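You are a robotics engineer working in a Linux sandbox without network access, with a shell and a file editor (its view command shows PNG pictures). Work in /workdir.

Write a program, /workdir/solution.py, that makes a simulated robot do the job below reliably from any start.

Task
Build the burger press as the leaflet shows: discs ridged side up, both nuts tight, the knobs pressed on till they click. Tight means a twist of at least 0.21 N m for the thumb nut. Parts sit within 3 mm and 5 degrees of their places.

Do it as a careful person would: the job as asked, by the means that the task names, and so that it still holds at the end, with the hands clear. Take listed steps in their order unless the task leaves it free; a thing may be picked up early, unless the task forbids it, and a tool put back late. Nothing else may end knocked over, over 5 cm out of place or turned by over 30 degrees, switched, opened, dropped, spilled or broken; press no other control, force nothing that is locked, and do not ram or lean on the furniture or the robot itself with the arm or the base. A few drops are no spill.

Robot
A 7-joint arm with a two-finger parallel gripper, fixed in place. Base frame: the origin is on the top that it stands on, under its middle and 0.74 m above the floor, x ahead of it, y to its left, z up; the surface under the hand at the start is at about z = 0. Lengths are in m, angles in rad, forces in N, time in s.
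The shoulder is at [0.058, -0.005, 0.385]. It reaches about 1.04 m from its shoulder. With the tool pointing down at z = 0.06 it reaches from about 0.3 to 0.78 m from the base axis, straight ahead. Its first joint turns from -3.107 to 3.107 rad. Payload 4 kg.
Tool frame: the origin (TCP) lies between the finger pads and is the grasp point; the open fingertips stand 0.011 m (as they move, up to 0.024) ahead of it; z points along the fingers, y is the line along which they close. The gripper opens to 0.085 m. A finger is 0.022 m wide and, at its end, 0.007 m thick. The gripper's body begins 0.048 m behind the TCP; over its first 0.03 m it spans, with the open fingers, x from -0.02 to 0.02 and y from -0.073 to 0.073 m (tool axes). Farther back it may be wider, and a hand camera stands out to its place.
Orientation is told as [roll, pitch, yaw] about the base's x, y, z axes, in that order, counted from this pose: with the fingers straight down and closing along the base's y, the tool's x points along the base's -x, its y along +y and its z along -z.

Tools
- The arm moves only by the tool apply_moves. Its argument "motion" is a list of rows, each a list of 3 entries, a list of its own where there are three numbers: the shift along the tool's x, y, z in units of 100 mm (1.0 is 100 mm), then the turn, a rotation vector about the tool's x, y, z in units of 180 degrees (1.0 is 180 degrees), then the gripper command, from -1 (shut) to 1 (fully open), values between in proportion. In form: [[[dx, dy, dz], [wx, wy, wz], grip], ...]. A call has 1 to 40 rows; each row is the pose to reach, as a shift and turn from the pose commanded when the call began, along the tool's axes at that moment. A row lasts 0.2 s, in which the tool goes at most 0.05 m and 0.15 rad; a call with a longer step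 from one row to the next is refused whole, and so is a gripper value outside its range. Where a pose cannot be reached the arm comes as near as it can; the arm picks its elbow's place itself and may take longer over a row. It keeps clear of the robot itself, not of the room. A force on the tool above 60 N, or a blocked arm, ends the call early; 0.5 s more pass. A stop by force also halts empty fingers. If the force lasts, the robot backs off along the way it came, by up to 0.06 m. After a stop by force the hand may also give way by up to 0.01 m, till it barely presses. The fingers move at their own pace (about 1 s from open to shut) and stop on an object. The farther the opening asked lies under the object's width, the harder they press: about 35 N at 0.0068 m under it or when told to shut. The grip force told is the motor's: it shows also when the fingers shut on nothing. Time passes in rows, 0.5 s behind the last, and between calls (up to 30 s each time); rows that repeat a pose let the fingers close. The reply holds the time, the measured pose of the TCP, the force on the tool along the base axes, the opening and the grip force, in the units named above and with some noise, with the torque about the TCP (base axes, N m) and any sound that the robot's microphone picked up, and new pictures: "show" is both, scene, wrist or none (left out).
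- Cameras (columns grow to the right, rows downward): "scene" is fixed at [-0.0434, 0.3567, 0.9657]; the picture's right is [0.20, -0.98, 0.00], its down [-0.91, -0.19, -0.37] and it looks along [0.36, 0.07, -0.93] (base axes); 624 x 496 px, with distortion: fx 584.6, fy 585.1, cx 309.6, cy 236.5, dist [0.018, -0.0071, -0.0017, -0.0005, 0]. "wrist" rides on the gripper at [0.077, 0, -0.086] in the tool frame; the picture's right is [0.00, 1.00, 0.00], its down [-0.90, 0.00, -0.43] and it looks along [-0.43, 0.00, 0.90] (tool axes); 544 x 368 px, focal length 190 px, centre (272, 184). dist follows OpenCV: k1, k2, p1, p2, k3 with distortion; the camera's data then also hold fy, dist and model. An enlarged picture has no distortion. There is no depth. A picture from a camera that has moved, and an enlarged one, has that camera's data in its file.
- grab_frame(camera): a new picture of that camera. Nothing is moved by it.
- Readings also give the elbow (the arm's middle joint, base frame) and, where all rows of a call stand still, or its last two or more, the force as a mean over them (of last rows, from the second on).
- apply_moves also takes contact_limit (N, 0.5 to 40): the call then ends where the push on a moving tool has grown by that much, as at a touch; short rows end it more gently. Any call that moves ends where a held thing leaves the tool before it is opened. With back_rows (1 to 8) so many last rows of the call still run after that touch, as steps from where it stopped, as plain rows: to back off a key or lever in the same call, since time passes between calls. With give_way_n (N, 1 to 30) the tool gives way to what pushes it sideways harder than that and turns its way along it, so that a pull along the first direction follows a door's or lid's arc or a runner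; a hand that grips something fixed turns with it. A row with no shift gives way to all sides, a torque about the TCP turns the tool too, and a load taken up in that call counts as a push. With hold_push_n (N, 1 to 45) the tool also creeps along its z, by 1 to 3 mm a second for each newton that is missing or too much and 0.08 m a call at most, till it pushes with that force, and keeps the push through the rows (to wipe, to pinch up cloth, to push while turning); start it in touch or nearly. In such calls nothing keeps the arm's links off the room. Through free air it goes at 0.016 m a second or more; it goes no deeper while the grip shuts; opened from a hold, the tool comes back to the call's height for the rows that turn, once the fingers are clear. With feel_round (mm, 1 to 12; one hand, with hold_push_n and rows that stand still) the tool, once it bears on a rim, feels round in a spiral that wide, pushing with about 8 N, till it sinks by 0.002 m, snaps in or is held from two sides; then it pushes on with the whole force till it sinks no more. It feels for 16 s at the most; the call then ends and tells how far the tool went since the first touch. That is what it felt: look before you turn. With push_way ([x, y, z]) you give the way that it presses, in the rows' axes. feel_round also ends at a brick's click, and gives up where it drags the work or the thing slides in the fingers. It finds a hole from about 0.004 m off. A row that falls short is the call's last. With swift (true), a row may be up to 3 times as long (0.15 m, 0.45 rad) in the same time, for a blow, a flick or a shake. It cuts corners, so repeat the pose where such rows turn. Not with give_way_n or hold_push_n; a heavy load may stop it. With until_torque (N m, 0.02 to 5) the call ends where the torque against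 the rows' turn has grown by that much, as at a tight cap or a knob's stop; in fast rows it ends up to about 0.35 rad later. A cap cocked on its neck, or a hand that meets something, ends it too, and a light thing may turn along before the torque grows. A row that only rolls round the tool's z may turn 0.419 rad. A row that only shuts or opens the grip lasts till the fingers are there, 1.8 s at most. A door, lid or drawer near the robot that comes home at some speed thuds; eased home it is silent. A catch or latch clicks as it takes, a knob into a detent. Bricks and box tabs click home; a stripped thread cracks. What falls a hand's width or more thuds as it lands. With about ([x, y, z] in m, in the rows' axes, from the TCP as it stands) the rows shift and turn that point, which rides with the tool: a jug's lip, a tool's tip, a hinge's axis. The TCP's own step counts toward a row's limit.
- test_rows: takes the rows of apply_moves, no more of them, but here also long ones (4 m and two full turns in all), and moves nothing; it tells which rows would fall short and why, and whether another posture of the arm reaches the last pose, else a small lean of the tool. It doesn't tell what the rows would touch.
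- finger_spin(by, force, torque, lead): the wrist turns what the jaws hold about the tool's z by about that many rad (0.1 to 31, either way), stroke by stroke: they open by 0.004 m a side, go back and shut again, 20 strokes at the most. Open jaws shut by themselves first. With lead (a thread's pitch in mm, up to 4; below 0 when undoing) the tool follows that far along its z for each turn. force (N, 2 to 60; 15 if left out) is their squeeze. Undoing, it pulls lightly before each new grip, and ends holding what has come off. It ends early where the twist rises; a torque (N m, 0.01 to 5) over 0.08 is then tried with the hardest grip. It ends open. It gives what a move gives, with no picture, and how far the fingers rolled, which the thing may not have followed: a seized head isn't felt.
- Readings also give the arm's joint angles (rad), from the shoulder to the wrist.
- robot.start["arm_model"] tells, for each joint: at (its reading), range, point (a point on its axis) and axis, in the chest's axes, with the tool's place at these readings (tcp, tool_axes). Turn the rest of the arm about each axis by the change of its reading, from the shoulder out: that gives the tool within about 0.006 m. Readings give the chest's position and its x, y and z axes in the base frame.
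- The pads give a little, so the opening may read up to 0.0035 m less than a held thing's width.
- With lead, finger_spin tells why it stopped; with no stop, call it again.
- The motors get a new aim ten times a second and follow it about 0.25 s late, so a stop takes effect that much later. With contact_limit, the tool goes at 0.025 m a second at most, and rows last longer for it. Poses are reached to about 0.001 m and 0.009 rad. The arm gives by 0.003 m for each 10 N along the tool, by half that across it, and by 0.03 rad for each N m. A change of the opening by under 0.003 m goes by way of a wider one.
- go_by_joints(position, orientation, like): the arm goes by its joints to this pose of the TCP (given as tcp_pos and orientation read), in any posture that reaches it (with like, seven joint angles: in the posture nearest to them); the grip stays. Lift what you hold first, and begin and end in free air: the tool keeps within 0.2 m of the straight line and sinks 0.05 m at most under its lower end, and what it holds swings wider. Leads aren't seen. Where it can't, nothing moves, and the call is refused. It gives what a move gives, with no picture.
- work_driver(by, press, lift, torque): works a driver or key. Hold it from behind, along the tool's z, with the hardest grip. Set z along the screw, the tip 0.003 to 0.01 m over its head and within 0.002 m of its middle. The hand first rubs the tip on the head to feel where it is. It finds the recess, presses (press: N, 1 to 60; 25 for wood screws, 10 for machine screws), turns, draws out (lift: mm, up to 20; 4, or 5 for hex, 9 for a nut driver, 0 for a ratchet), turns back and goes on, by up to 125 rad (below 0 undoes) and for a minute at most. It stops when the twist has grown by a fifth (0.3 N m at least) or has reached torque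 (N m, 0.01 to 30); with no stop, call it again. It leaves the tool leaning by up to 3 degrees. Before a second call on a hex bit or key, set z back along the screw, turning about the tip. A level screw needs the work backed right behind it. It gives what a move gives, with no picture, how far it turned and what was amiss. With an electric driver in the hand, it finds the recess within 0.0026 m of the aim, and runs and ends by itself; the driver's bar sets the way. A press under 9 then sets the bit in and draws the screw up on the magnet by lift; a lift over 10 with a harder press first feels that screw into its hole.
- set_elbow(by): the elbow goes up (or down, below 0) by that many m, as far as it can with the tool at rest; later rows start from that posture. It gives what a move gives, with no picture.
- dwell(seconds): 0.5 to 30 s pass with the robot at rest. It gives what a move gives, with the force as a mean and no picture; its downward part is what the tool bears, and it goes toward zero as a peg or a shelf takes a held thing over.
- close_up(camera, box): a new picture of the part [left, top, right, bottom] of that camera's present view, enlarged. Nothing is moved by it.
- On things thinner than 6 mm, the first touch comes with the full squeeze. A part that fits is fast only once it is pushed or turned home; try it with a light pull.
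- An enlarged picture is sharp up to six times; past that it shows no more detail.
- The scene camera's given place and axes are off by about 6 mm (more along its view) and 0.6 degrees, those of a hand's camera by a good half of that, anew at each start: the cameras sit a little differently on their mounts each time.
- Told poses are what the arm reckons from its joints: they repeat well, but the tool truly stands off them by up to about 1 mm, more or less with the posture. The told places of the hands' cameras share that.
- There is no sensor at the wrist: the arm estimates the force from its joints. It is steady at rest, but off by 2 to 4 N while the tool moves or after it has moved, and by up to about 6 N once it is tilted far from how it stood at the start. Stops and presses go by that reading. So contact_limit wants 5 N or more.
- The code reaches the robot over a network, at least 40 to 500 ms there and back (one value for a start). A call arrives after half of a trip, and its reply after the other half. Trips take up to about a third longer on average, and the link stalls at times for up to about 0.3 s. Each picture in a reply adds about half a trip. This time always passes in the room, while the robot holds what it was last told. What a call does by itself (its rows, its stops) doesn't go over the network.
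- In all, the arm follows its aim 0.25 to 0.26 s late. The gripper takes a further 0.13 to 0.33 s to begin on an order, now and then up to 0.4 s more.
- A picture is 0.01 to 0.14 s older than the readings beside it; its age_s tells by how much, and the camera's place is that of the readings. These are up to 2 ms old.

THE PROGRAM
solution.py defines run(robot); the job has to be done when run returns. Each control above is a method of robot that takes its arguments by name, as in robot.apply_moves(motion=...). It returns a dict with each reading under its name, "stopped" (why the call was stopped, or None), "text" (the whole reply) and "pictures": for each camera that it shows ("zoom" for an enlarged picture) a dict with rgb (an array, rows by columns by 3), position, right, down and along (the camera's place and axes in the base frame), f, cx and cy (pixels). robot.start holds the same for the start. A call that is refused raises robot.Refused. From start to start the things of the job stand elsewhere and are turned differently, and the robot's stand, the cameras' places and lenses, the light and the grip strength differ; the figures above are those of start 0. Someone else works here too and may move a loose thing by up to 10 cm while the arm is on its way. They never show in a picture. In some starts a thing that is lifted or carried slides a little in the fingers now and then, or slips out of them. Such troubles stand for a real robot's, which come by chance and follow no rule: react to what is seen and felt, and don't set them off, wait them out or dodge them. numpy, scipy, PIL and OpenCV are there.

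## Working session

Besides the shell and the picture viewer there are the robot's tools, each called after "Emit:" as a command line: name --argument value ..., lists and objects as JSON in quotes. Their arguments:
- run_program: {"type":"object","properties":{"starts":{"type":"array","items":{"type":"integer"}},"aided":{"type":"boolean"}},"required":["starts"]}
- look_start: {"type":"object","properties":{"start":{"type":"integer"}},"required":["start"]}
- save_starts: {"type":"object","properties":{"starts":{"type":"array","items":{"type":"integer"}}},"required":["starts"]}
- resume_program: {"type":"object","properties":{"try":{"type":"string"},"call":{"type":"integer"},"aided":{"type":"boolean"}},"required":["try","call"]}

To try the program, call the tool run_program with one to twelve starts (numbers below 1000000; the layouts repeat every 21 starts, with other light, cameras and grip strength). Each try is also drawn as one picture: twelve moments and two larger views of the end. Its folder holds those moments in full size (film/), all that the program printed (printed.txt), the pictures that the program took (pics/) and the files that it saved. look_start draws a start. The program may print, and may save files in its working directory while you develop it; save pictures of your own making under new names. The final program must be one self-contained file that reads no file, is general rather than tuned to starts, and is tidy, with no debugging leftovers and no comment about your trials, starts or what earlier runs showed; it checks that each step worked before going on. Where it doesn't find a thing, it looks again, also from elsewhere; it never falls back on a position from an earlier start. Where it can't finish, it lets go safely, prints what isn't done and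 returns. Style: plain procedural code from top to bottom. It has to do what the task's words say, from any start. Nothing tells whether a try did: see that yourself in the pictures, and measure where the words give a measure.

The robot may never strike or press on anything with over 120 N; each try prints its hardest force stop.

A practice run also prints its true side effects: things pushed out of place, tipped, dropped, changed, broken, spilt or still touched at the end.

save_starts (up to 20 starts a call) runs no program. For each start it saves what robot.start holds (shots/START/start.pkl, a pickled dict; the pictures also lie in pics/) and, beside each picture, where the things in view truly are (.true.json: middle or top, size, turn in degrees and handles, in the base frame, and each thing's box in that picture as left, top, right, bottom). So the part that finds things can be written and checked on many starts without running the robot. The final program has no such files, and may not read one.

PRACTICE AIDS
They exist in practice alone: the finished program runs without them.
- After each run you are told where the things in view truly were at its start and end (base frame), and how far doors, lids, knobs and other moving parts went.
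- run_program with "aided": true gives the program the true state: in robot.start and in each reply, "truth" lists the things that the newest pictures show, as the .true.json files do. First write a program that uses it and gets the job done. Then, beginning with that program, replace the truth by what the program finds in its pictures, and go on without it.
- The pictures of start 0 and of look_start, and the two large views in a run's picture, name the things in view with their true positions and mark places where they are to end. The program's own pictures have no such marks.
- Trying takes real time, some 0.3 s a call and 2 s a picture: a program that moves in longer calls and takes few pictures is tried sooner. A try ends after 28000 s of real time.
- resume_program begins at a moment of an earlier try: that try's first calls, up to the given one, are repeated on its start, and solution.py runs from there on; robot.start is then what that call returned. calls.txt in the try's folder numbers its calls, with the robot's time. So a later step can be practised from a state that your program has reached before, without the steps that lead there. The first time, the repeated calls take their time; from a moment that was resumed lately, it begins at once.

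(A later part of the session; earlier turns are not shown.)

```bash
cd /workdir && cat src/p4_find.py src/p5_look.py
```

```text
# ---------------------------------------------------------------------------
# Finding things. A chart is a picture laid flat on a level plane.
# ---------------------------------------------------------------------------
PITCH = 1.5 * MM
SURE, LIKELY = 0.6, 0.42
WOOD = np.array([0.23, 0.34, 0.0], np.float32)
COLOURS = {"knob": "red", "nut": "brass", "sleeve": "black", "disc": "pale", "bridge": "grey",
           "base": "green", "dark board": "dark", "pale board": "pale"}
# Radius and height of the circle by which a kind is spotted
MARKS = {"disc": (0.026, 0.011), "ring": (0.0287, 0.036), "punch": (0.0265, 0.012), "bridge": (0.006, 0.016)}


def tints(rgb):
    """Redness, yellowness and lightness."""
    r, g, b = np.moveaxis(np.log(rgb + np.float32(4)), -1, 0)
    return np.stack([r - g, g - b, g], axis=-1)


def learn_light(views):
    """Takes the camera's colour cast and brightness from the table's wood."""
    seen = np.vstack([tints(view["rgb"][::6, ::6]).reshape(-1, 3) for view in views])
    warm = seen[(seen[:, 0] > 0.13) & (seen[:, 0] < 0.45) & (seen[:, 1] > 0.27) & (seen[:, 1] < 0.6)]
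    state["cast"] = np.median(warm if len(warm) > 100 else seen, axis=0) - WOOD


def coloured(rgb, colour):
    red, yellow, light = np.moveaxis(tints(rgb) - state["cast"], -1, 0)
    if colour == "red":
        return (red > 0.45) & (red - yellow > 0.35)
    if colour == "brass":
        glaring = (light > 0.33) & (red < 0.12) & (yellow - red > 0.08)
        return (yellow > 0.62) & (yellow - red > 0.42) | glaring
    if colour == "green":
        return (red < -0.07) & (yellow - red > 0.12)
    if colour == "black":
        return (light + 1.3 * np.maximum(yellow, 0) < -0.35) & (np.abs(red - 0.16) < 0.23) & (yellow < 0.6)
    if colour == "wood":
        return (np.abs(red - 0.26) < 0.13) & (np.abs(yellow - 0.37) < 0.19)
    low, high = {"dark": (-9, -0.35), "pale": (-0.1, 9), "grey": (-0.7, 9)}[colour]
    return (np.abs(red - 0.04) < 0.13) & (np.abs(yellow) < 0.19) & (light > low) & (light < high)


def chart_points(area, cells, height):
    """Where cells (column, row) of a chart lie; an area is a middle and a half width."""
    middle, half = area
    flat = middle[:2] - half + np.asarray(cells) * PITCH
    return np.concatenate([flat, np.full(flat.shape[:-1] + (1,), height)], axis=-1)


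def chart(view, area, height):
    count, camera = int(2 * area[1] / PITCH), camera_of(view)
    lens = np.array([[view["f"], 0, view["centre"][0]], [0, view["f"], view["centre"][1]], EZ])
    plane = np.column_stack([EX * PITCH, EY * PITCH, chart_points(area, [0, 0], height) - camera[:3, 3]])
    return cv2.warpPerspective(cv2.GaussianBlur(view["rgb"], (0, 0), 0.6), lens @ camera[:3, :3].T @ plane,
                               (count, count), flags=cv2.INTER_LINEAR | cv2.WARP_INVERSE_MAP,
                               borderMode=cv2.BORDER_REPLICATE)


def on_table(points, margin):
    return local(state["front"], points)[..., 1] > margin


def unhidden(view, points):
    """Which points are over the table and in sight, and not behind the robot or the furniture."""
    eye = camera_of(view)[:3, 3]
    good = in_sight(view, points) & on_table(points, 0)
    rays = points[good] + np.linspace(0, 0.55, 14)[:, None, None] * (eye - points[good])
    good[good] = distance_to(robot_solids() + state["room"], rays).min(0) > 0
    return good


def chart_cover(view, area, height):
    """Which cells of a chart show the table."""
    count = int(2 * area[1] / PITCH)
    marks = (np.arange(count // 6) + 0.5) * count / (count // 6)
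    good = unhidden(view, chart_points(area, np.dstack(np.meshgrid(marks, marks)), height))
    return cv2.resize(good.astype(np.float32), (count, count)) > 0.5


def colour_chart(views, area, height, colour):
    """For each cell, the share of the views that show that colour there."""
    covers = [chart_cover(view, area, height) for view in views]
    hits = sum(coloured(chart(view, area, height), colour) & cover for view, cover in zip(views, covers))
    return (hits / np.maximum(sum(covers), 1)).astype(np.float32)


def peaks(response, least, most, apart):
    """The cells of the highest local maxima."""
    window = np.ones((2 * int(apart / PITCH) + 1,) * 2, np.uint8)
    rows, columns = np.nonzero((response > least) & (response >= cv2.dilate(response, window)))
    best = np.argsort(-response[rows, columns])[:most]
    return np.column_stack([columns[best], rows[best]])


def circle_response(rgb, radius):
    """How well the edges round each cell make a circle."""
    image = np.sqrt(rgb + np.float32(16))
    gx, gy = cv2.Sobel(image, -1, 1, 0), cv2.Sobel(image, -1, 0, 1)
    xx, yy, xy = (cv2.transform(a * b, np.ones((1, 3))) for a, b in ((gx, gx), (gy, gy), (gx, gy)))
    power = xx + yy + 16
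    width = MM + radius / 20
    reach = int((radius + 2 * width) / PITCH)
    y, x = np.mgrid[-reach:reach + 1, -reach:reach + 1] * PITCH
    band = np.exp(-0.5 * ((np.hypot(x, y) - radius) / width) ** 2)
    band, angle = band / band.sum(), 2 * np.arctan2(y, x)
    return (cv2.filter2D((xx - yy) / power, -1, band * np.cos(angle))
            + cv2.filter2D(2 * xy / power, -1, band * np.sin(angle)))


def bridge_guesses(holes):
    """Poses of a bridge whose holes would fall on at least three of those seen."""
    guesses = []
    apart = norm(holes[:, None] - holes)
    for i, j in zip(*np.nonzero(np.abs(apart / (POST_X + MOULD_X) - 1) < 0.09)):
        way = (holes[j] - holes[i]) / (POST_X + MOULD_X)
        middle = holes[i] + POST_X * way
        misses = [norm(holes - middle - x * way).min() for x in (-MOULD_X, POST_X)]
        if min(misses) < 0.003:
            pose = pose_of(middle - EZ * part_height("bridge"), turn(EZ * np.arctan2(way[1], way[0])))
            guesses.append((np.minimum(misses, 0.006).sum(), pose))
    return [pose for _, pose in sorted(guesses, key=lambda guess: guess[0])[:5]]


def guesses_in(view, area, kind):
    """Rough upright poses at which the view may show a part of that kind."""
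    radius, height = MARKS.get(kind, (None, part_height(kind) / 2))
    rgb, cover = chart(view, area, height + 0.004), chart_cover(view, area, height + 0.004)
    if radius is None:
        mask = (coloured(rgb, COLOURS[kind]) & cover).astype(np.float32)
        response = cv2.GaussianBlur(mask, (0, 0), 0.009 / PITCH) - cv2.blur(mask, (int(0.075 / PITCH),) * 2)
    else:
        response = circle_response(rgb, radius) * cover
    if kind == "bridge":
        return bridge_guesses(chart_points(area, peaks(response, 0.15, 80, 0.008), height + 0.004))
    cells = peaks(response, 0.2, 8 if radius else 6, 0.015)
    return [pose_of(point) for point in chart_points(area, cells, 0.004)]


def likeness(kind, pose, views):
    """How well the views bear out a part at that pose by its edges and its colour, from 0 to 1."""
    scores = []
    for view, score in zip(views, edge_scores(kind, pose, views)):
        if np.isnan(score):
            continue
        if kind in COLOURS:
            middle = part_middle(kind, pose)
            points = middle + 0.7 * (place(pose, part_points(kind)) - middle)
            columns, rows = project(view, points[in_sight(view, points)]).round().astype(int).T
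            share = coloured(view["rgb"][rows, columns], COLOURS[kind]).sum() / max(len(rows), 1)
            score *= min(0.4 + share, 1)
        scores.append(score)
    return np.mean(sorted(scores)[-3:]) if scores else 0.0


def resting_axes(kind):
    """Directions in which the axis of a part may point when it is not upright."""
    tilts = {"disc": [0.3, np.pi], "ring": [0.3, 1.57], "punch": [0.2, 1.8], "sleeve": [1.57],
             "nut": [0.7, 1.57, np.pi], "knob": [1.1, 1.57, np.pi], "bridge": []}[kind]
    return [-leaning(a, tilt) for tilt in tilts
            for a in np.linspace(0, 2 * np.pi, 1 if tilt > 3 else 6 if tilt < 1 else 10, endpoint=False)]


def settle(kind, guess, views, reach=0.008, enough=SURE):
    """The pose near the guess that the views bear out best, as (likeness, pose)."""
    def fitted(start):
        basis = freedom(reach / 2, [0.25, 0.05, 0.02] if kind == "bridge" else [0.12, 0.12, 0], start[:3, :3])
        pose = fit(kind, start, views, basis, reach, tries=12)
        sunk = max(-place(pose, part_points(kind))[:, 2].min() - 0.004, 0)
        return likeness(kind, pose, views) - 20 * sunk - 0.04 * (pose[2, 2] < 0.9), pose

    results = [fitted(guess)]
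    if 0.25 * (kind in MARKS) < results[0][0] < enough:
        middle = place(guess, EZ * MARKS.get(kind, (0, part_height(kind) / 2))[1])
        turns = [swing(guess[:3, 2], axis) for axis in [EZ] + resting_axes(kind)]
        if kind == "bridge":
            turns = [turn(guess[:3, 0] * roll) for roll in (-0.45, 0.45)]
        results += [fitted(pose_of(middle, spin) @ shifted(guess, -middle)) for spin in turns]
    score, pose = max(results, key=lambda result: result[0])
    if kind in ("ring", "sleeve", "bridge") and pose[2, 2] < 0:
        pose = pose @ pose_of(EZ * part_height(kind), turn(EX * np.pi))
    return score, pose


def overlap(a, b):
    """Whether two things would take up the same room."""
    return any(distance_to(solids_of(one["kind"], one["pose"]), part_middle(other["kind"], other["pose"])) < 0.006
               for one, other in ((a, b), (b, a)))


def find_parts(views, area, kinds):
    """The parts of those kinds that the views show, the surest first."""
    found = []
    for kind in kinds:
        tried = []
        for view in views:
            for guess in guesses_in(view, area, kind):
                if any(norm(guess[:2, 3] - spot) < near for spot, near in tried):
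                    continue
                showing = [other for other in views if unhidden(other, part_middle(kind, guess)[None])[0]]
                score, pose = settle(kind, guess, showing)
                tried.append((guess[:2, 3], 0.02 if score > SURE else 0.005))
                found.append({"kind": kind, "pose": pose, "score": score * (0.85 if len(showing) == 1 else 1)})
    kept = []
    for thing in sorted(found, key=lambda thing: -thing["score"]):
        if thing["score"] > 0.3 and not any(overlap(thing, other) for other in kept):
            kept.append(thing)
    return kept


def find_box(views, area, kind):
    """The pose of the base or of a board, by its colour and outline, or None."""
    size, coarse = BOXES[kind], 3
    mask = colour_chart(views, area, size[2], COLOURS[kind])[::coarse, ::coarse]
    y, x = np.mgrid[-48:49, -48:49] * PITCH * coarse
    best, pose = 0.4, None
    for yaw in np.arange(60) * np.pi / 60:
        beyond = (np.abs(np.dstack([x, y]) @ turn(EZ * yaw)[:2, :2]) - size[:2] / 2).max(-1)
        inside, rim = beyond < 0, (beyond > 0) & (beyond < 0.02)
        _, score, _, cell = cv2.minMaxLoc(cv2.filter2D(mask, -1, inside / inside.sum() - 0.7 * rim / rim.sum()))
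        if score > best:
            best, pose = score, pose_of(chart_points(area, np.array(cell) * coarse, 0), turn(EZ * yaw))
    if pose is None:
        return None
    pose = fit(kind, pose, views, freedom([0.004, 0.004, 0], [0, 0, 0.03]), 0.01)
    if kind == "pale board":
        quarters = [pose @ pose_of([0, 0, 0], turn(EZ * k * np.pi / 2)) for k in range(4)]
        pose = max(quarters, key=lambda board: sum(likeness("rib", board @ pose_of(foot), views) for foot in RIBS))
    return pose


def raised_points(views):
    """Points above the table that two of the views agree on."""
    for view in views:
        if "features" not in view:
            marks, codes = cv2.SIFT_create(2500).detectAndCompute(cv2.cvtColor(view["rgb"], cv2.COLOR_RGB2GRAY), None)
            view["features"] = np.array([mark.pt for mark in marks]), codes
    points = [np.zeros((0, 3))]
    for a, b in combinations([view for view in views if len(view["features"][0]) > 10], 2):
        matches = cv2.BFMatcher().knnMatch(a["features"][1], b["features"][1], k=2)
        pairs = np.array([(m.queryIdx, m.trainIdx) for m, n in matches if m.distance < 0.75 * n.distance], int)
        rays = []
        for view, index in zip((a, b), pairs.reshape(-1, 2).T):
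            flat = (view["features"][0][index] - view["centre"]) / view["f"]
            rays.append(unit(np.column_stack([flat, np.ones(len(flat))]) @ camera_of(view)[:3, :3].T))
        gap, normal = camera_of(b)[:3, 3] - camera_of(a)[:3, 3], np.cross(*rays)
        depth = (np.cross(gap, rays[1]) * normal).sum(1) / np.maximum((normal ** 2).sum(1), 1e-9)
        good = (np.abs(unit(normal) @ gap) < 0.012) & (norm(normal) > 0.12) & (depth > 0.2)
        points.append((camera_of(a)[:3, 3] + depth[:, None] * rays[0])[good])
    points = np.vstack(points)
    return points[(points[:, 2] > 0.03) & (points[:, 2] < 0.35)]


def find_leaflet(views):
    """The pose of the slanting leaflet, its y up the slope, or None."""
    points, chance, best = raised_points(views), np.random.default_rng(0), []
    for _ in range(400 if len(points) > 20 else 0):
        a, b, c = points[chance.choice(len(points), 3, replace=False)]
        normal = unit(np.cross(b - a, c - a))
        near = points[np.abs((points - a) @ normal) < 0.008]
        if 0.3 < abs(normal[2]) < 0.85 and len(near) > len(best):
            best = near
    if len(best) < 20:
        return None
    best = best[norm(best - np.median(best, axis=0)) < 0.35]
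    normal = np.linalg.svd(best - best.mean(0), full_matrices=False)[2][2]
    normal *= np.sign(normal[2])
    level = unit(np.cross(EZ, normal))
    pose = pose_of(best.mean(0), np.column_stack([level, np.cross(normal, level), normal]))
    pose = pose @ pose_of([np.percentile(local(pose, best)[:, 0], [2, 98]).mean(),
                           BOXES["leaflet"][1] / 2 - pose[2, 3] / pose[2, 1], 0])
    fits = [fit("leaflet", pose @ pose_of(EX * x), views, freedom([0.012, 0.005, 0.005], 0.02, pose[:3, :3]), 0.025)
            for x in np.arange(-4, 5) * 0.025]
    return max(fits, key=lambda sheet: likeness("leaflet", sheet, views))


def map_room(views, area):
    """Notes the leaflet, what stands beside it, the walls and the bare table; tells whether that worked."""
    state.update(room=[], front=pose_of(-9 * EY))
    leaflet = find_leaflet(views)
    if leaflet is None:
        return False
    half = BOXES["leaflet"] / 2
    foot = pose_of(place(leaflet, -EY * half) * [1, 1, 0], turn(EZ * np.arctan2(leaflet[1, 0], leaflet[0, 0])))
    back = local(foot, place(leaflet, EY * half))[1] + 0.03
    room = [(leaflet @ pose_of(-EZ * 0.1), half + EZ * 0.1), (foot @ pose_of(EY * (back + 1)), np.array([3, 1, 3]))]
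    state["room"] = list(room)
    wood = cv2.erode((colour_chart(views, area, 0, "wood") > 0.4).astype(np.uint8), np.ones((9, 9), np.uint8))
    bare = local(foot, chart_points(area, np.argwhere(wood[::8, ::8])[:, ::-1] * 8, 0))
    if len(bare) < 100:
        return False
    for side in (-1, 1):
        beside = (foot @ pose_of([side * (half[0] + 0.1), back / 2 + 0.01, 0]), np.array([0.1, back / 2, 0.11]))
        if (distance_to([beside], place(foot, bare)) < 0).sum() * (8 * PITCH) ** 2 < 0.4 * 0.2 * back:
            room.append(beside)
        room.append((foot @ pose_of(EX * side * (np.percentile(side * bare[:, 0], 99.7) + 1)), np.array([1, 3, 3])))
    state.update(room=room, front=foot @ pose_of(EY * np.percentile(bare[:, 1], 0.5)))
    return True


# ---------------------------------------------------------------------------
# Looking round
# ---------------------------------------------------------------------------
def things_of(kind, fitted=False):
    return [thing for thing in state["things"] if thing["kind"] == kind and thing.get("fitted", False) == fitted]


def forget(thing):
    state["things"] = [other for other in state["things"] if other is not thing]


def middle_of(thing):
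    return part_middle(thing["kind"], thing["pose"])


def add_things(found):
    """Notes the parts found, as far as some of their kind are unaccounted for."""
    for thing in found:
        known = sum(other["kind"] == thing["kind"] for other in state["things"])
        if known < COUNTS[thing["kind"]] and not any(overlap(thing, other) for other in state["things"]):
            doubts = [spot for kind, spot in state["mistaken"] if kind == thing["kind"]]
            if thing["score"] > SURE or all(norm(spot - middle_of(thing)) > 0.02 for spot in doubts):
                state["things"].append(thing)


def fit_camera(views):
    """Finds how the camera sits on the hand, and where the base is, from the base's posts and bosses.

    Returns the typical miss in pixels."""
    base = state["base"]
    for reach in (0.012, 0.002):
        seen = []
        for view in views:
            rough = fit("base", base["pose"], [view], freedom(reach / 3, reach / 3), reach)
            for name, x in BASE_PINS:
                pin = fit(name, rough @ pose_of(x * EX), [view], freedom([0.0007, 0.0007, 0], 0), 0.002)
                top = EZ * part_height(name)
                if in_sight(view, place(pin, top), 12) and edge_scores(name, pin, [view])[0] > 0.35:
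                    seen.append((view, x * EX + top, project(view, place(pin, top))))
        if len(seen) < 10:
            return np.inf
        start = base["pose"]

        def misses(x):
            state["camera_fix"] = pose_of(x[:3], turn(x[3:6]))
            base["pose"] = start @ pose_of([x[6], x[7], 0], turn(EZ * x[8]))
            pixels = [project(view, place(base["pose"], point)) - pixel for view, point, pixel in seen]
            return np.concatenate(pixels + [30 * x[:6]])

        left = misses(least_squares(misses, np.zeros(9), loss="soft_l1", f_scale=0.4, x_scale=MM).x)
    return np.median(np.abs(left))


def calibrate(overviews):
    """Looks at the base with the hand turned every way, and fits the camera to those views."""
    base, views, earlier = state["base"], [], []
    for twist in (-2.3, -1.2, 0, 1.2, 2.3):
        if go_to_see(place(base["pose"], 0.05 * EZ), 0.25, earlier[-2:], [base], (twist - 0.2, twist + 0.2)):
            for side in (-1, 1):
                views.append(snap(place(base["pose"], [(side * MOULD_X, 0, 0.02), (side * POST_X, 0, 0.1)]), 0.025))
            earlier.append(views[-1])
    return len(earlier) > 2 and fit_camera(overviews + views) < 1


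def survey():
    """Maps the table, calibrates the camera on the base and notes the parts; tells whether that worked."""
    ahead = work_bearing()
    side = 1 if bearing_and_twist(state["tool"])[0] > ahead else -1
    area = state["area"] = (SHOULDER + 0.3 * heading(ahead), 0.9)
    state.update(things=[], boards=[])
    plan = [(0.75, 0.3), (0.25, 0.1), (-0.25, 0.1), (-0.75, 0.3)]
    views = [view for view in (overview(ahead + side * off, lean) for off, lean in plan) if view]
    if len(views) < 2:
        return False
    learn_light(views)
    pose = find_box(views, area, "base") if map_room(views, area) else None
    if pose is None:
        return False
    state["base"] = {"kind": "base", "pose": pose, "fitted": True}
    state["things"] = [state["base"]]
    unknown_parts = (pose_of([0, 0, 0]), np.array([3, 3, 0.1]))
    state["boards"] = [unknown_parts]
    calibrated = calibrate(views)
    state["boards"] = []
    if not calibrated or not map_room(views, area):
        return False
    for kind in ("dark board", "pale board"):
        pose = find_box(views, area, kind)
        if pose is not None:
            state["boards"] += [(middle, half + [2 * MM, 2 * MM, 0]) for middle, half in solids_of(kind, pose)]
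    add_things(find_parts(views, area, COUNTS))
    return True


def search(kind):
    """Looks over the table from one place after another till a loose part of that kind shows."""
    plan = [(0, 0.1, 0.35, 0.5), (-0.5, 0.2, 0.4, 0.45), (-1.0, -0.2, 0.3, 0.35), (-1.6, -0.3, 0.25, 0.25),
            (-0.5, -0.4, 0.25, 0.25), (0.5, -0.3, 0.3, 0.3), (0.9, 0.2, 0.4, 0.45), (0.4, 0.4, 0.55, 0.45),
            (-0.7, 0.5, 0.6, 0.4)]
    views = []
    for off, lean, out, height in plan:
        view = overview(work_bearing() + off, lean, out, height)
        if view:
            views = views[-1:] + [view]
            add_things(thing for thing in find_parts(views, state["area"], [kind]) if thing["score"] > LIKELY)
        if things_of(kind):
            return True
    return False


def snap_part(kind, pose, margin):
    return snap(place(pose, part_points(kind)), margin)


def spot_again(thing, view):
    """The pose at which a wide view shows a part that has left its place, or None."""
    others = [other for other in state["things"] if other is not thing and other is not state["base"]]
    for found in find_parts([view], (middle_of(thing), 0.3), [thing["kind"]]):
        if found["score"] > 0.85 * LIKELY and not any(overlap(found, other) for other in others):
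            return found["pose"]
    return None


def inspect(thing):
    """Measures a loose part from two sides; tells whether it was found."""
    kind, taken, good = thing["kind"], [], []
    for _ in range(5):
        if not go_to_see(middle_of(thing), 0.28 if kind in ("bridge", "punch") else 0.23, taken[-2:], [thing]):
            return False
        view = snap_part(kind, thing["pose"], 0.025)
        taken.append(view)
        score, pose = settle(kind, thing["pose"], good + [view])
        if likeness(kind, pose, [view]) < LIKELY:
            moved = spot_again(thing, snap_part(kind, thing["pose"], 0.13))
            if moved is None:
                continue
            good, view = [], snap_part(kind, moved, 0.025)
            score, pose = settle(kind, moved, [view])
        if score > LIKELY:
            thing["pose"] = pose
            good = [other for other in good + [view] if likeness(kind, pose, [other]) > LIKELY]
            if len(good) > 1:
                return True
    return False
```

```bash
cd /workdir && cat src/p6_hand.py src/p7_build.py x/dbg.py x/e7.py
```

```text
# ---------------------------------------------------------------------------
# Picking up and putting down
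# ---------------------------------------------------------------------------
# In mm: the width, the heights between which the fingers may bear, the height
# of the spot to grip, and how far behind the fingertips that spot best lies.
GRIPS = {"disc": (53, 0, 10, 6, 3.5), "ring": (59, 0, 36, 24, 12), "punch": (12, 15, 86, 68, 18),
         "sleeve": (22, 0, 48, 34, 13), "bridge": (34, 0, 12, 7, 4.5), "nut": (29, 5, 18, 12, 7),
         "knob": (34, 15, 25, 20, 11)}
GRIPS = {name: np.array(sizes) * MM for name, sizes in GRIPS.items()}
STRAIGHT = 0.12


def bearing_length(kind, held):
    """Over what length the pads bear on a part that has this pose in the hand."""
    width, low, high = GRIPS[kind][:3]
    heights = np.linspace(low, high, 21)
    lengths = []
    for along in np.linspace(-0.1, 0.1, 51) if kind == "bridge" else [0]:
        x, _, z = place(held, np.outer(heights, EZ) + along * EX).T
        depth = fingertip(width) - z
        lengths.append(((np.abs(x) < 0.0095) & (depth > 0.0005) & (depth < 0.035)).mean() * (high - low))
    return max(lengths)


def resting_hand(kind, held, tilt):
    """The tool's pose that lays a held part on the origin, its axis tilted so far from upright."""
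    axis = hand_axes(0) @ held[:3, 2]
    tool = pose_of([0, 0, 0], swing(axis, -leaning(np.arctan2(-axis[1], -axis[0]), tilt)) @ hand_axes(0))
    middle, points = part_middle(kind, tool @ held), place(tool @ held, part_points(kind))
    return shifted(tool, -np.array([middle[0], middle[1], points[:, 2].min()]))


def can_rest(kind, held, tilt):
    balls = hand_balls(GRIPS[kind][0])
    heights = place(resting_hand(kind, held, tilt), balls[:, :3])[:, 2]
    return np.all(heights - 1.15 * balls[:, 3] > 0.0018)


def ready_to_fit(kind, held):
    """Whether a part with this pose in the hand can go to its place without being put down first."""
    off = abs(place(held, EZ * GRIPS[kind][3])[0])
    return (angle_between(held[:3, 2], -EZ) < STRAIGHT and off < (0.017 if kind == "bridge" else 0.0075)
            and bearing_length(kind, held) > 0.003)


def ways_to_hold(kind):
    """Poses of a part in the hand from which it can be fitted or set down, each with a cost."""
    width, _, _, spot, best_depth = GRIPS[kind]
    ways = []
    for pitch in np.radians(np.r_[-150:151:10]):
        axes = (hand_axes(0) @ turn(EY * pitch)).T
        for aside in np.array([0, -8, 8, -15, 15, -35, 35] if kind == "bridge" else [0, -4, 4, -8, 8]) * MM:
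            for short in np.array([0, 1.5, 3, 5, 7, 10, 13]) * MM:
                held = pose_of([aside, 0, fingertip(width) - best_depth + short], axes) @ pose_of(-EZ * spot)
                length = bearing_length(kind, held)
                if length < 0.004:
                    continue
                steps = (0 if ready_to_fit(kind, held) else 1 if can_rest(kind, held, 0)
                         else 2 if kind != "bridge" and can_rest(kind, held, np.pi / 2) else None)
                if steps is not None:
                    ways.append((5 * steps + abs(pitch) + 60 * abs(aside) + 120 * short + 0.012 / length, held))
    return ways


def plan_grasps(thing):
    """Tool poses and openings that take the part with room all round, the best first."""
    kind, pose = thing["kind"], thing["pose"]
    width, frames = GRIPS[kind][0], [(0, pose)]
    if kind in ("ring", "sleeve") and pose[2, 2] < 0.5:
        frames.append((0, pose @ pose_of(EZ * part_height(kind), turn(EX * np.pi))))
    if kind == "bridge":
        roll, middle = np.arctan2(pose[2, 1], pose[2, 2]), EZ * part_height(kind) / 2
        frames += [(3 * abs(k * roll), pose @ pose_of(middle, turn(-EX * k * roll)) @ pose_of(-middle)) for k in (0.5, 1)]
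    rolls = np.linspace(0, 2 * np.pi, 2 if kind == "bridge" else 24, endpoint=False)
    if kind != "bridge":
        frames = [(0, frame @ pose_of([0, 0, 0], turn(EZ * np.arctan2(frame[2, 1], frame[2, 0])))) for _, frame in frames]
    frames = [(cost, frame @ pose_of([0, 0, 0], turn(EZ * roll))) for cost, frame in frames for roll in rolls]
    (frame_costs, frames), (way_costs, ways) = (map(np.array, zip(*pairs)) for pairs in (frames, ways_to_hold(kind)))
    tools = (frames[:, None] @ np.linalg.inv(ways)).reshape(-1, 4, 4)
    costs = (frame_costs[:, None] + way_costs).ravel()
    good = (tools[:, 2, 2] < -0.4) & in_reach(tools)
    tools, costs = tools[good], costs[good]
    twist = np.abs(bearing_and_twist(tools)[1])
    costs += 0.2 * twist + 3 * np.maximum(twist - 2.2, 0) + 2 * np.abs(tools[:, 2, 1]) + 2 * (1 + tools[:, 2, 2])
    costs += 0.7 * ~in_reach(tools, -0.012)
    for failed in thing.get("failed", []):
        costs += 4 * (np.abs(tools[:, :3, 1] @ failed[:3, 1]) > 0.9) * (tools[:, :3, 2] @ failed[:3, 2] > 0.97)
    good = lowest(tools, hand_balls(width)) > 0.0017
    order = np.argsort(costs[good])[:900]
    tools, costs, plans = tools[good][order], costs[good][order], []
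    for gap, gap_cost in ((0.007, 0), (0.003, 0.8)):
        balls = hand_balls(width + 2 * gap)
        room = np.min([clearance(tools @ pose_of(-EZ * back), balls, obstacles([thing])) for back in (0, 0.03)], axis=0)
        floor = lowest(tools, balls * [1, 1, 1, 1.15])
        total = costs + gap_cost + 250 * np.maximum(0.012 - room, 0)
        plans += [(total[i], tools[i], width + 2 * gap) for i in np.flatnonzero((room > 0.0015) & (floor > 0.0017))]
    chosen = []
    for _, tool, opening in sorted(plans, key=lambda plan: plan[0]):
        if len(chosen) < 12 and all(np.abs(tool - other)[:3, :3].max() > 0.15 for other, _ in chosen):
            chosen.append((tool, opening))
    return chosen


def still_held():
    """Whether the part is still in the fingers; a lost one is noted as lying under the hand."""
    thing = state["held"]
    if thing is not None and state["opening"] < GRIPS[thing["kind"]][0] / 2:
        state["held"] = None
        spot = (state["tool"] @ thing["pose"])[:3, 3] * [1, 1, 0]
        state["things"].append({"kind": thing["kind"], "pose": pose_of(spot)})
        set_opening(FULL_OPEN)
    return state["held"] is not None


def look_in_hand():
    """Measures how the held part sits in the fingers; tells whether it was seen there."""
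    if not still_held():
        return False
    kind, held = state["held"]["kind"], state["held"]["pose"]
    points = place(held, part_points(kind))
    view = snap(place(state["tool"], points[points[:, 0] > -0.03]), 0.012)
    tool, grip = state["tool"], place(held, EZ * GRIPS[kind][3]) * [kind != "bridge", 1, 1]
    results = []
    for pitch, play in ((0, 1), (0, 4), (-0.2, 4), (0.2, 4), (-0.45, 4), (0.45, 4)):
        start = tool @ pose_of(grip, turn(EY * pitch)) @ shifted(held, -grip)
        basis = freedom(np.array([play, 0.4, play]) * MM, [0.005, 0.025 * play, 0.005], tool[:3, :3])
        pose = fit(kind, start, [view], basis, 0.0025 * play)
        results.append((likeness(kind, pose, [view]) - 0.01 * play, pose))
    score, pose = max(results, key=lambda result: result[0])
    if score > 0.3:
        state["held"]["pose"] = np.linalg.inv(tool) @ pose
    return score > 0.3


def pick_up(thing):
    """Takes a measured part and lifts it clear; tells whether it is in the hand."""
    kind, width = thing["kind"], GRIPS[thing["kind"]][0]
    for grasp, opening in plan_grasps(thing):
        engaged = fingertip(opening) - local(grasp, place(thing["pose"], part_points(kind)))[:, 2].min()
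        entry = grasp @ pose_of(-EZ * min(engaged + 0.008, 0.06))
        if abs(state["opening"] - opening) > 0.003:
            set_opening(opening)
        if travel(entry @ pose_of(-EZ * 0.025), then=[entry, grasp]):
            break
    else:
        thing["blocked"] = True
        return False
    view = snap_part(kind, thing["pose"], 0.012)
    now = fit(kind, thing["pose"], [view], freedom([MM, MM, 0], 0), 0.003)
    if likeness(kind, now, [view]) < 0.33 or norm(now[:3, 3] - thing["pose"][:3, 3]) > 0.002:
        return False
    thing.setdefault("failed", []).append(grasp)
    if not follow([entry]):
        return False
    follow([grasp], contact_limit=9)
    if norm(state["tool"][:3, 3] - grasp[:3, 3]) < 0.0035:
        set_opening(0)
        if -0.004 < state["opening"] - width < 0.003:
            forget(thing)
            state["held"] = {"kind": kind, "pose": np.linalg.inv(state["tool"]) @ thing["pose"]}
            lifted = shifted(state["tool"], EZ * 0.014)
            follow([lifted, lifted @ pose_of(-EZ * 0.03)], stride=0.015)
            return still_held()
        set_opening(opening)
    follow([entry @ pose_of(-EZ * 0.025)], stride=0.02)
    return False


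def let_go(gap=0.005, back=0.05):
    """Opens the fingers a little and draws them off the part; returns the part."""
    thing = {"kind": state["held"]["kind"], "pose": state["tool"] @ state["held"]["pose"]}
    set_opening(max(state["opening"], GRIPS[thing["kind"]][0]) + 2 * gap)
    state["held"] = None
    state["things"].append(thing)
    follow([state["tool"] @ pose_of(-EZ * (back + 0.025 * (thing["kind"] == "punch")))], stride=0.025)
    return thing


def free_spots(kind, held, tilt):
    """Tool poses that lay the held part on bare table within easy reach, the best first."""
    spots = np.array([SHOULDER * [1, 1, 0] + out * heading(work_bearing() + off)
                      for out in np.arange(0.32, 0.67, 0.03) for off in np.arange(-1.5, 1.5, 0.06)])
    solids = obstacles() + state["boards"]
    spots = spots[on_table(spots, 0.07) & (distance_to(solids, spots) > 0.035)]
    rest = resting_hand(kind, held, tilt)
    tools = np.array([pose_of(spot, axes) @ rest for axes in turn(np.outer(np.arange(12) * np.pi / 6, EZ))
                      for spot in spots]).reshape(-1, 4, 4)
    tools = tools[in_reach(tools, -0.015) & (np.abs(bearing_and_twist(tools)[1]) < 2.2)]
    outline = spread(tools, place(held, part_points(kind)[::3]))
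    room = np.minimum(distance_to(solids, outline), local(state["front"], outline)[..., 1] - 0.04).min(1)
    costs = 40 * np.maximum(0.075 - room, 0) + 2 * norm(tools[:, :3, 3] - state["tool"][:3, 3])
    costs += 0.15 * np.abs(tools - state["tool"])[:, :3, :3].sum((1, 2))
    tools = tools[room > 0.015][np.argsort(costs[room > 0.015])][:300]
    balls = hand_balls(GRIPS[kind][0] + 0.014)
    return tools[(clearance(tools, balls, obstacles()) > 0.015) & (clearance(tools, balls, state["boards"]) > 0.004)]


def put_down():
    """Sets the held part on a free spot, as upright as the hand allows; tells whether the hand is empty."""
    for _ in range(3):
        if not still_held():
            return True
        kind, held = state["held"]["kind"], state["held"]["pose"]
        tilts = [0, 0.1, 0.2, 0.35, np.pi / 2, 1.2, np.pi, angle_between(held[:3, 2], -EZ)]
        tilt = next((tilt for tilt in tilts if can_rest(kind, held, tilt)), tilts[-1])
        for tool in free_spots(kind, held, tilt)[:60:4]:
            if travel(shifted(tool, EZ * 0.04), then=[tool]) or not still_held():
                break
        else:
            continue
        look_in_hand()
        if state["held"] and np.abs(place(state["held"]["pose"] - held, part_points(kind))).max() < 0.0025:
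            follow([shifted(tool, EZ * 0.006)], stride=0.02)
            follow([shifted(tool, -EZ * 0.0012)], stride=0.002, contact_limit=7)
            if still_held():
                let_go(0.006)
    return state["held"] is None


# ---------------------------------------------------------------------------
# Building
# ---------------------------------------------------------------------------
# For each kind, in mm above the table: where its underside sits, and the top
# of what it has to pass over; then the shape that shows where it goes, and
# the height of that shape's origin.
SEATS = {"disc": (20, 25, "boss", 0), "ring": (20, 32, "disc", 20), "punch": (32, 56, "ring", 20),
         "sleeve": (20, 102, "post", 0), "bridge": (68, 132, "post", 0), "nut": (80, 102, "post", 0),
         "knob": (120, 132, "rod", 32)}
STEPS = [(kind, side * x) for kind, x in (("disc", MOULD_X), ("ring", MOULD_X), ("punch", MOULD_X), ("sleeve", POST_X))
         for side in (-1, 1)]
STEPS += [("bridge", 0.0), ("nut", -POST_X), ("nut", POST_X), ("knob", -MOULD_X), ("knob", MOULD_X)]


def seat_of(kind, x):
    return state["base"]["pose"] @ pose_of([x, 0, SEATS[kind][0] * MM])


def tool_for(seat, yaw):
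    """The tool's pose that puts the held part on the seat, the camera on the side of yaw in the seat's axes."""
    back = np.linalg.inv(state["held"]["pose"])
    spin = yaw - np.arctan2(back[1, 0], back[0, 0])
    if state["held"]["kind"] == "bridge":
        spin = np.pi * np.round(spin / np.pi)
    return seat @ pose_of([0, 0, 0], turn(EZ * spin)) @ back


def go_over(kind, seat):
    """Carries the held part to where the camera sees its seat past it; returns the yaw to fit it at, or None."""
    yaws = np.linspace(0, 2 * np.pi, 2 if kind == "bridge" else 24, endpoint=False)
    tools = np.array([tool_for(seat, yaw) for yaw in yaws])
    balls = hand_balls(GRIPS[kind][0] + 0.01)
    room = clearance(tools, balls, obstacles())
    twists = bearing_and_twist(tools)[1]
    costs = 0.3 * np.abs(twists) + np.abs(np.sin(yaws))
    costs += 150 * np.maximum(0.015 - clearance(tools, balls[balls[:, 3] > 0], obstacles()), 0)
    rise = max(SEATS[kind][1] + 25, 115) * MM - seat[2, 3]
    for i in [i for i in np.argsort(costs) if room[i] > 0][:8]:
        above = shifted(tools[i], EZ * rise)
        aside = turn(EZ * np.sign(twists[i]) * 1.2 * (kind == "bridge"))
        lookout = above @ pose_of([0, 0, 0], aside) @ pose_of(-EX * 0.04)
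        if travel(lookout, then=sweep(lookout, above) + [tools[i]]):
            return yaws[i]
        if not still_held():
            break
    return None


def sight_seat(kind, x):
    """The seat as the camera now sees it, or None if it isn't where it was."""
    _, _, guide, height = SEATS[kind]
    base, spots = state["base"]["pose"], []
    for along in (-POST_X, POST_X) if kind == "bridge" else (x,):
        expected = base @ pose_of([along, 0, height * MM])
        view = snap_part(guide, expected, 0.012)
        pose = fit(guide, expected, [view], freedom([0.0015, 0.0015, 0], 0), 0.005)
        if not edge_scores(guide, pose, [view])[0] > 0.38:
            return None
        spots.append(pose[:3, 3] * [1, 1, 0])
    way = spots[1] - spots[0] if kind == "bridge" else base[:3, 0]
    return pose_of(np.mean(spots, axis=0) + EZ * SEATS[kind][0] * MM, turn(EZ * np.arctan2(way[1], way[0])))


def height_over(seat):
    """How far the held part is above its seat."""
    return (state["tool"] @ state["held"]["pose"])[2, 3] - seat[2, 3]


def line_up(kind, x):
    """Holds the part just over what it has to pass; returns its seat and the yaw, or None."""
    yaw = go_over(kind, seat_of(kind, x))
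    if yaw is None or not look_in_hand():
        return None
    seat = sight_seat(kind, x)
    if seat is None:
        state["base"]["doubtful"] = True
        return None
    entry = shifted(seat, EZ * (SEATS[kind][1] - SEATS[kind][0] + 5) * MM)
    way = sweep(state["tool"], tool_for(shifted(seat, EZ * height_over(seat)), yaw))[1:]
    for _ in range(4):
        if not ready_to_fit(kind, state["held"]["pose"]):
            return None
        if not follow(way + [tool_for(entry, yaw)], stride=0.025) or not look_in_hand():
            return None
        way = []
        points = place(state["held"]["pose"], part_points(kind))
        if norm(place(state["tool"] - tool_for(entry, yaw), points)[:, :2]).max() < 0.0005:
            break
    return seat, yaw


def lower(seat, yaw, limit):
    follow([tool_for(shifted(seat, -EZ * 0.0015), yaw)], stride=0.004, contact_limit=limit)
    return still_held()



import pickle, time
LOG=open('log.txt','w')
def log(*a):
    with np.printoptions(precision=4,suppress=True,linewidth=250): print(*a,file=LOG,flush=True)
class Spy:
    def __init__(s,r): s.r=r; s.start=r.start; s.Refused=r.Refused; s.n=0; s.truth={}; s.pics=0
    def __getattr__(s,name):
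        def call(**kw):
            s.n+=1
            try: r=getattr(s.r,name)(**kw)
            except s.Refused as e: log(f'[{s.n}]',name,'REFUSED',e); raise
            o={k:v for k,v in kw.items() if k!='motion'}
            if 'truth' in r: s.last=r['truth']
            for t in r.get('truth',[]) if r['pictures'] else []: s.truth[(t['name'],tuple(t['centre']))]=t
            if 'tcp_pos' in r:
                extra=[l for l in r['text'].split('\n') if not l.startswith(('time_s','tcp_pos','orient','contact_f','wrist_t','width','grasp_f','joint','elbow','chest','mean force'))]
                log(f'[{s.n}]',name[:6],len(kw.get('motion',[])),o or '',f"t={r['time_s']} p={r['tcp_pos']} o={r['orientation']} F={r['contact_force']} T={r['wrist_torque']} w={r['width']} g={r['grasp_force']} q={np.round(r['joint angles'],1).tolist()}".replace(', ',','),*extra)
            elif name=='test_rows':
                if 'every' not in r['text']: log(f'[{s.n}] test',r['text'][-200:])
            return r
        return call
VIEWS=[]
_wv=wrist_view
def wrist_view(p):
    v=_wv(p); v['id']=len(VIEWS); VIEWS.append(1)
    cv2.imwrite(f"w{v['id']:03d}.png",v['rgb'][:,:,::-1])
    pickle.dump(dict({k:x for k,x in v.items() if k not in('rgb','levels')},fix=state['camera_fix'],call=state['robot'].n,truth=state['robot'].__dict__.get('last')),open(f"w{v['id']:03d}.pkl",'wb'))
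    return v
def brief(r):
    if isinstance(r,np.ndarray) and r.shape==(4,4): return f'<{np.round(r[:3,3]*1e3,1).tolist()} z{np.round(r[:3,2],3).tolist()}>'.replace(', ',',')
    if isinstance(r,dict): return r['kind']+brief(r['pose'])+(f" s{r['score']:.2f}" if 'score' in r else '') if 'kind' in r else f"v{r.get('id')}"
    if isinstance(r,(list,tuple)): return '('+' '.join(brief(x) for x in r[:3])+(f' ..{len(r)}' if len(r)>3 else '')+')'
    if isinstance(r,(float,np.floating)): return f'{r:.4g}'
    if isinstance(r,np.ndarray): return str(np.round(r,4).tolist()) if r.size<7 else f'arr{r.shape}'
    return str(r)
def trace(name,after=None):
    f=globals().get(name)
    if f is None: return
    def g(*a,**k):
        t0=time.process_time(); r=f(*a,**k)
        log('#',name,*[brief(x) for x in a],'->',brief(r),after() if after else '',f'cpu {time.process_time()-t0:.1f}',f'v{len(VIEWS)-1}'); return r
    globals()[name]=g
_fit=fit; QUIET=[0]
def fit(kind,pose,views,*a,**k):
    r=_fit(kind,pose,views,*a,**k)
    import sys
    who=sys._getframe(1).f_code.co_name
    if who not in('fitted','fit_camera','<listcomp>','find_leaflet','find_box','look_in_hand'): log('   fit',who,kind,brief(views),brief(r),'moved',np.round((r-pose)[:3,3]*1e3,1),edge_scores(kind,r,views))
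    elif who=='look_in_hand': QUIET.append(round(float(likeness(kind,r,views)),2))
    return r
for n in 'survey search inspect spot_again plan_grasps pick_up put_down let_go go_over sight_seat line_up lower map_room find_box check_seated refind_base screw_on press_on fit_part fetch work_in'.split(): trace(n)
trace('fit_camera',lambda:(np.round(state['camera_fix'][:3,3]*1e3,1),np.round(turn_vector(state['camera_fix'])*1e3,1),brief(state['base'])))
trace('look_in_hand',lambda:(brief(state['held']),QUIET[-6:]))
trace('add_things',lambda:'\n   '.join(brief(t) for t in state['things']))
def checkpoint(tag):
    pickle.dump({k:v for k,v in state.items() if k not in('robot','reply')},open(f"state_{state['robot'].n}.pkl",'wb')); log('CHECKPOINT',tag,state['robot'].n)
def run(robot):
    robot=Spy(robot)
    state.update(robot=robot,camera_fix=np.eye(4),room=[],boards=[],things=[],mistaken=[],held=None,grip=1.0)
    note(robot.start)
    shift_by(EZ*(0.4-state['tool'][2,3]))
    if not survey(): print('survey failed'); return
    for kind,x in STEPS[:10]:
        checkpoint(kind)
        for attempt in range(6):
            if not things_of(kind) and not search(kind): print('no',kind); return
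            th=things_of(kind)[0]
            if not inspect(th): forget(th); continue
            if not pick_up(th): continue
            look_in_hand()
            if not state['held']: continue
            r=line_up(kind,x) if ready_to_fit(kind,state['held']['pose']) else None
            if r is None: put_down(); continue
            if kind=='nut': checkpoint('nut lined up'); return
            if not lower(*r,12): continue
            h=height_over(r[0]); print(kind,attempt,round(h*1e3,1),end='; ')
            let_go()['fitted']=True
            if h>.003: return
            break
        else: print('gave up',kind); return
```

```bash
cd /workdir && cat src/p*.py x/dbg.py x/e7.py > solution.py && python3 -m py_compile solution.py && echo ok
```

```text
ok
```

Emit:
run_program --starts '[11,4,0]' --aided true

```text
start 11: the program ran to its end; ended at 367 s after 339 calls; force stops 0; side effects: press nut is still touched; picture: runs/014_start11/film.png
truly, at the start (base frame, m): press base middle [0.381, 0.035, 0.051], turned -136.0 degrees; ridged disc middle [0.586, 0.286, 0.014], turned -135.0 degrees; mould ring middle [0.649, 0.222, 0.026], turned -135.0 degrees; press punch middle [0.751, 0.188, 0.058], turned 138.0 degrees; spacer sleeve middle [0.159, -0.314, 0.032], turned 43.0 degrees; ridged disc middle [0.416, 0.236, 0.006], turned -120.0 degrees; mould ring middle [0.527, 0.169, 0.026], turned -154.0 degrees; press punch middle [0.594, 0.1, 0.058], turned -169.0 degrees; spacer sleeve middle [0.299, -0.1, 0.032], turned 70.0 degrees; press bridge middle [0.474, -0.03, 0.006], turned -124.0 degrees; thumb nut middle [0.129, -0.279, 0.017], turned 151.0 degrees; punch knob middle [0.156, -0.1, 0.023], turned -84.0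 degrees; thumb nut middle [0.236, -0.258, 0.017], turned 169.0 degrees; punch knob middle [0.377, -0.307, 0.015], turned -70.0 degrees; press leaflet middle [0.627, -0.173, 0.133], turned -134.0 degrees; press parts board middle [0.223, -0.195, 0.009], turned -135.0 degrees
truly, at the end (base frame, m): press base middle [0.381, 0.035, 0.051], turned -136.0 degrees; mould ring middle [0.352, 0.007, 0.038], turned -116.0 degrees; press punch middle [0.352, 0.006, 0.082], turned 173.0 degrees; spacer sleeve middle [0.31, -0.035, 0.044], turned 174.0 degrees; mould ring middle [0.411, 0.063, 0.038], turned -128.0 degrees; press punch middle [0.411, 0.063, 0.082], turned -134.0 degrees; spacer sleeve middle [0.453, 0.106, 0.044], turned 66.0 degrees; press bridge middle [0.381, 0.035, 0.074], turned -135.0 degrees; thumb nut middle [0.129, -0.279, 0.017], turned 151.0 degrees; punch knob middle [0.156, -0.1, 0.023], turned -84.0 degrees; thumb nut middle [0.31, -0.034, 0.116], turned 94.0 degrees; punch knob middle [0.377, -0.307, 0.015], turned -70.0 degrees; press parts board middle [0.223, -0.195, 0.009], turned -135.0 degrees; press leaflet middle [0.627, -0.173, 0.133], turned -134.0 degrees; mould board middle [0.617, 0.189, 0.004], turned -135.0 degrees
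disc 0 -0.3; disc 0 -0.4; ring 0 0.2; ring 0 0.2; punch 0 -0.1; punch 0 -0.1; sleeve 1 0.2; sleeve 0 0.2; bridge 0 -0.0;

start 4: the program ran to its end; ended at 552 s after 412 calls; force stops 0; side effects: press nut is still touched; picture: runs/014_start4/film.png
truly, at the start (base frame, m): press base middle [0.34, 0.252, 0.051], turned 0.0 degrees; ridged disc middle [0.257, 0.143, 0.006], turned -125.0 degrees; mould ring middle [0.232, 0.366, 0.018], turned 7.0 degrees; press punch middle [0.316, 0.38, 0.05], turned -1.0 degrees; spacer sleeve middle [0.495, 0.324, 0.032], turned -38.0 degrees; ridged disc middle [0.125, 0.287, 0.014], turned -25.0 degrees; mould ring middle [0.137, 0.405, 0.026], turned 128.0 degrees; press punch middle [0.045, 0.321, 0.058], turned -95.0 degrees; spacer sleeve middle [0.452, 0.138, 0.024], turned -91.0 degrees; press bridge middle [0.673, 0.345, 0.02], turned 173.0 degrees; thumb nut middle [0.79, 0.14, 0.009], turned 3.0 degrees; punch knob middle [0.651, 0.172, 0.023], turned 81.0 degrees; thumb nut middle [0.589, 0.518, 0.009], turned 130.0 degrees; punch knob middle [0.39, 0.415, 0.015], turned -1.0 degrees; press leaflet middle [0.32, 0.557, 0.133], turned 0.0 degrees; mould board middle [0.08, 0.302, 0.004], turned 0.0 degrees
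truly, at the end (base frame, m): press base middle [0.34, 0.252, 0.051], turned 0.0 degrees; mould ring middle [0.381, 0.253, 0.038], turned -53.0 degrees; press punch middle [0.299, 0.252, 0.082], turned -51.0 degrees; mould ring middle [0.299, 0.251, 0.038], turned 53.0 degrees; press punch middle [0.382, 0.253, 0.082], turned 166.0 degrees; press bridge middle [0.34, 0.252, 0.074], turned -180.0 degrees; thumb nut middle [0.24, 0.252, 0.115], turned -11.0 degrees; punch knob middle [0.651, 0.172, 0.023], turned 81.0 degrees; thumb nut middle [0.554, 0.078, 0.009], turned 136.0 degrees; punch knob middle [0.39, 0.415, 0.015], turned -1.0 degrees; mould board middle [0.08, 0.302, 0.004], turned 0.0 degrees; press leaflet middle [0.32, 0.557, 0.133], turned 0.0 degrees; press parts board middle [0.611, 0.3, 0.009], turned -1.0 degrees; pump stand middle [0.025, 0.572, 0.05], turned 0.0 degrees
disc 1 -0.1; disc 0 -0.1; ring 0 0.0; ring 0 0.3; punch 0 -0.1; punch 0 0.1; sleeve 0 0.4; sleeve 0 0.6; bridge 1 0.0;

start 0: the program ran to its end; ended at 462 s after 403 calls; force stops 0; side effects: press nut is still touched; picture: runs/014_start0/film.png
truly, at the start (base frame, m): press base middle [0.252, 0.51, 0.051], turned -90.0 degrees; ridged disc middle [0.129, 0.633, 0.006], turned -141.0 degrees; mould ring middle [0.373, 0.524, 0.018], turned -67.0 degrees; press punch middle [0.381, 0.71, 0.058], turned 179.0 degrees; spacer sleeve middle [0.302, 0.093, 0.032], turned 139.0 degrees; ridged disc middle [0.138, 0.538, 0.006], turned -7.0 degrees; mould ring middle [0.397, 0.636, 0.018], turned -10.0 degrees; press punch middle [0.317, 0.818, 0.058], turned 97.0 degrees; spacer sleeve middle [0.366, 0.448, 0.024], turned 72.0 degrees; press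 bridge middle [0.387, 0.22, 0.024], turned -90.0 degrees; thumb nut middle [0.239, 0.343, 0.017], turned 70.0 degrees; punch knob middle [0.54, 0.252, 0.015], turned -142.0 degrees; thumb nut middle [0.342, 0.225, 0.017], turned -179.0 degrees; punch knob middle [0.25, 0.107, 0.023], turned -134.0 degrees; press parts board middle [0.297, 0.22, 0.009], turned -90.0 degrees
truly, at the end (base frame, m): press base middle [0.252, 0.51, 0.051], turned -90.0 degrees; mould ring middle [0.252, 0.47, 0.038], turned -44.0 degrees; press punch middle [0.253, 0.551, 0.082], turned 177.0 degrees; spacer sleeve middle [0.252, 0.611, 0.044], turned -158.0 degrees; mould ring middle [0.252, 0.552, 0.038], turned -7.0 degrees; press punch middle [0.252, 0.469, 0.082], turned 85.0 degrees; press bridge middle [0.252, 0.51, 0.074], turned -90.0 degrees; thumb nut middle [0.252, 0.41, 0.116], turned 91.0 degrees; punch knob middle [0.54, 0.252, 0.015], turned -142.0 degrees; thumb nut middle [0.342, 0.225, 0.017], turned -179.0 degrees; punch knob middle [0.25, 0.107, 0.023], turned -134.0 degrees; press parts board middle [0.297, 0.22, 0.009], turned -90.0 degrees; press leaflet middle [0.56, 0.519, 0.133], turned -89.0 degrees; mould board middle [0.302, 0.77, 0.004], turned -90.0 degrees
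disc 0 -0.0; disc 0 -0.2; ring 0 0.2; ring 1 0.1; punch 2 0.3; punch 0 -0.1; sleeve 0 -0.1; sleeve 0 0.3; bridge 0 -0.0;
```

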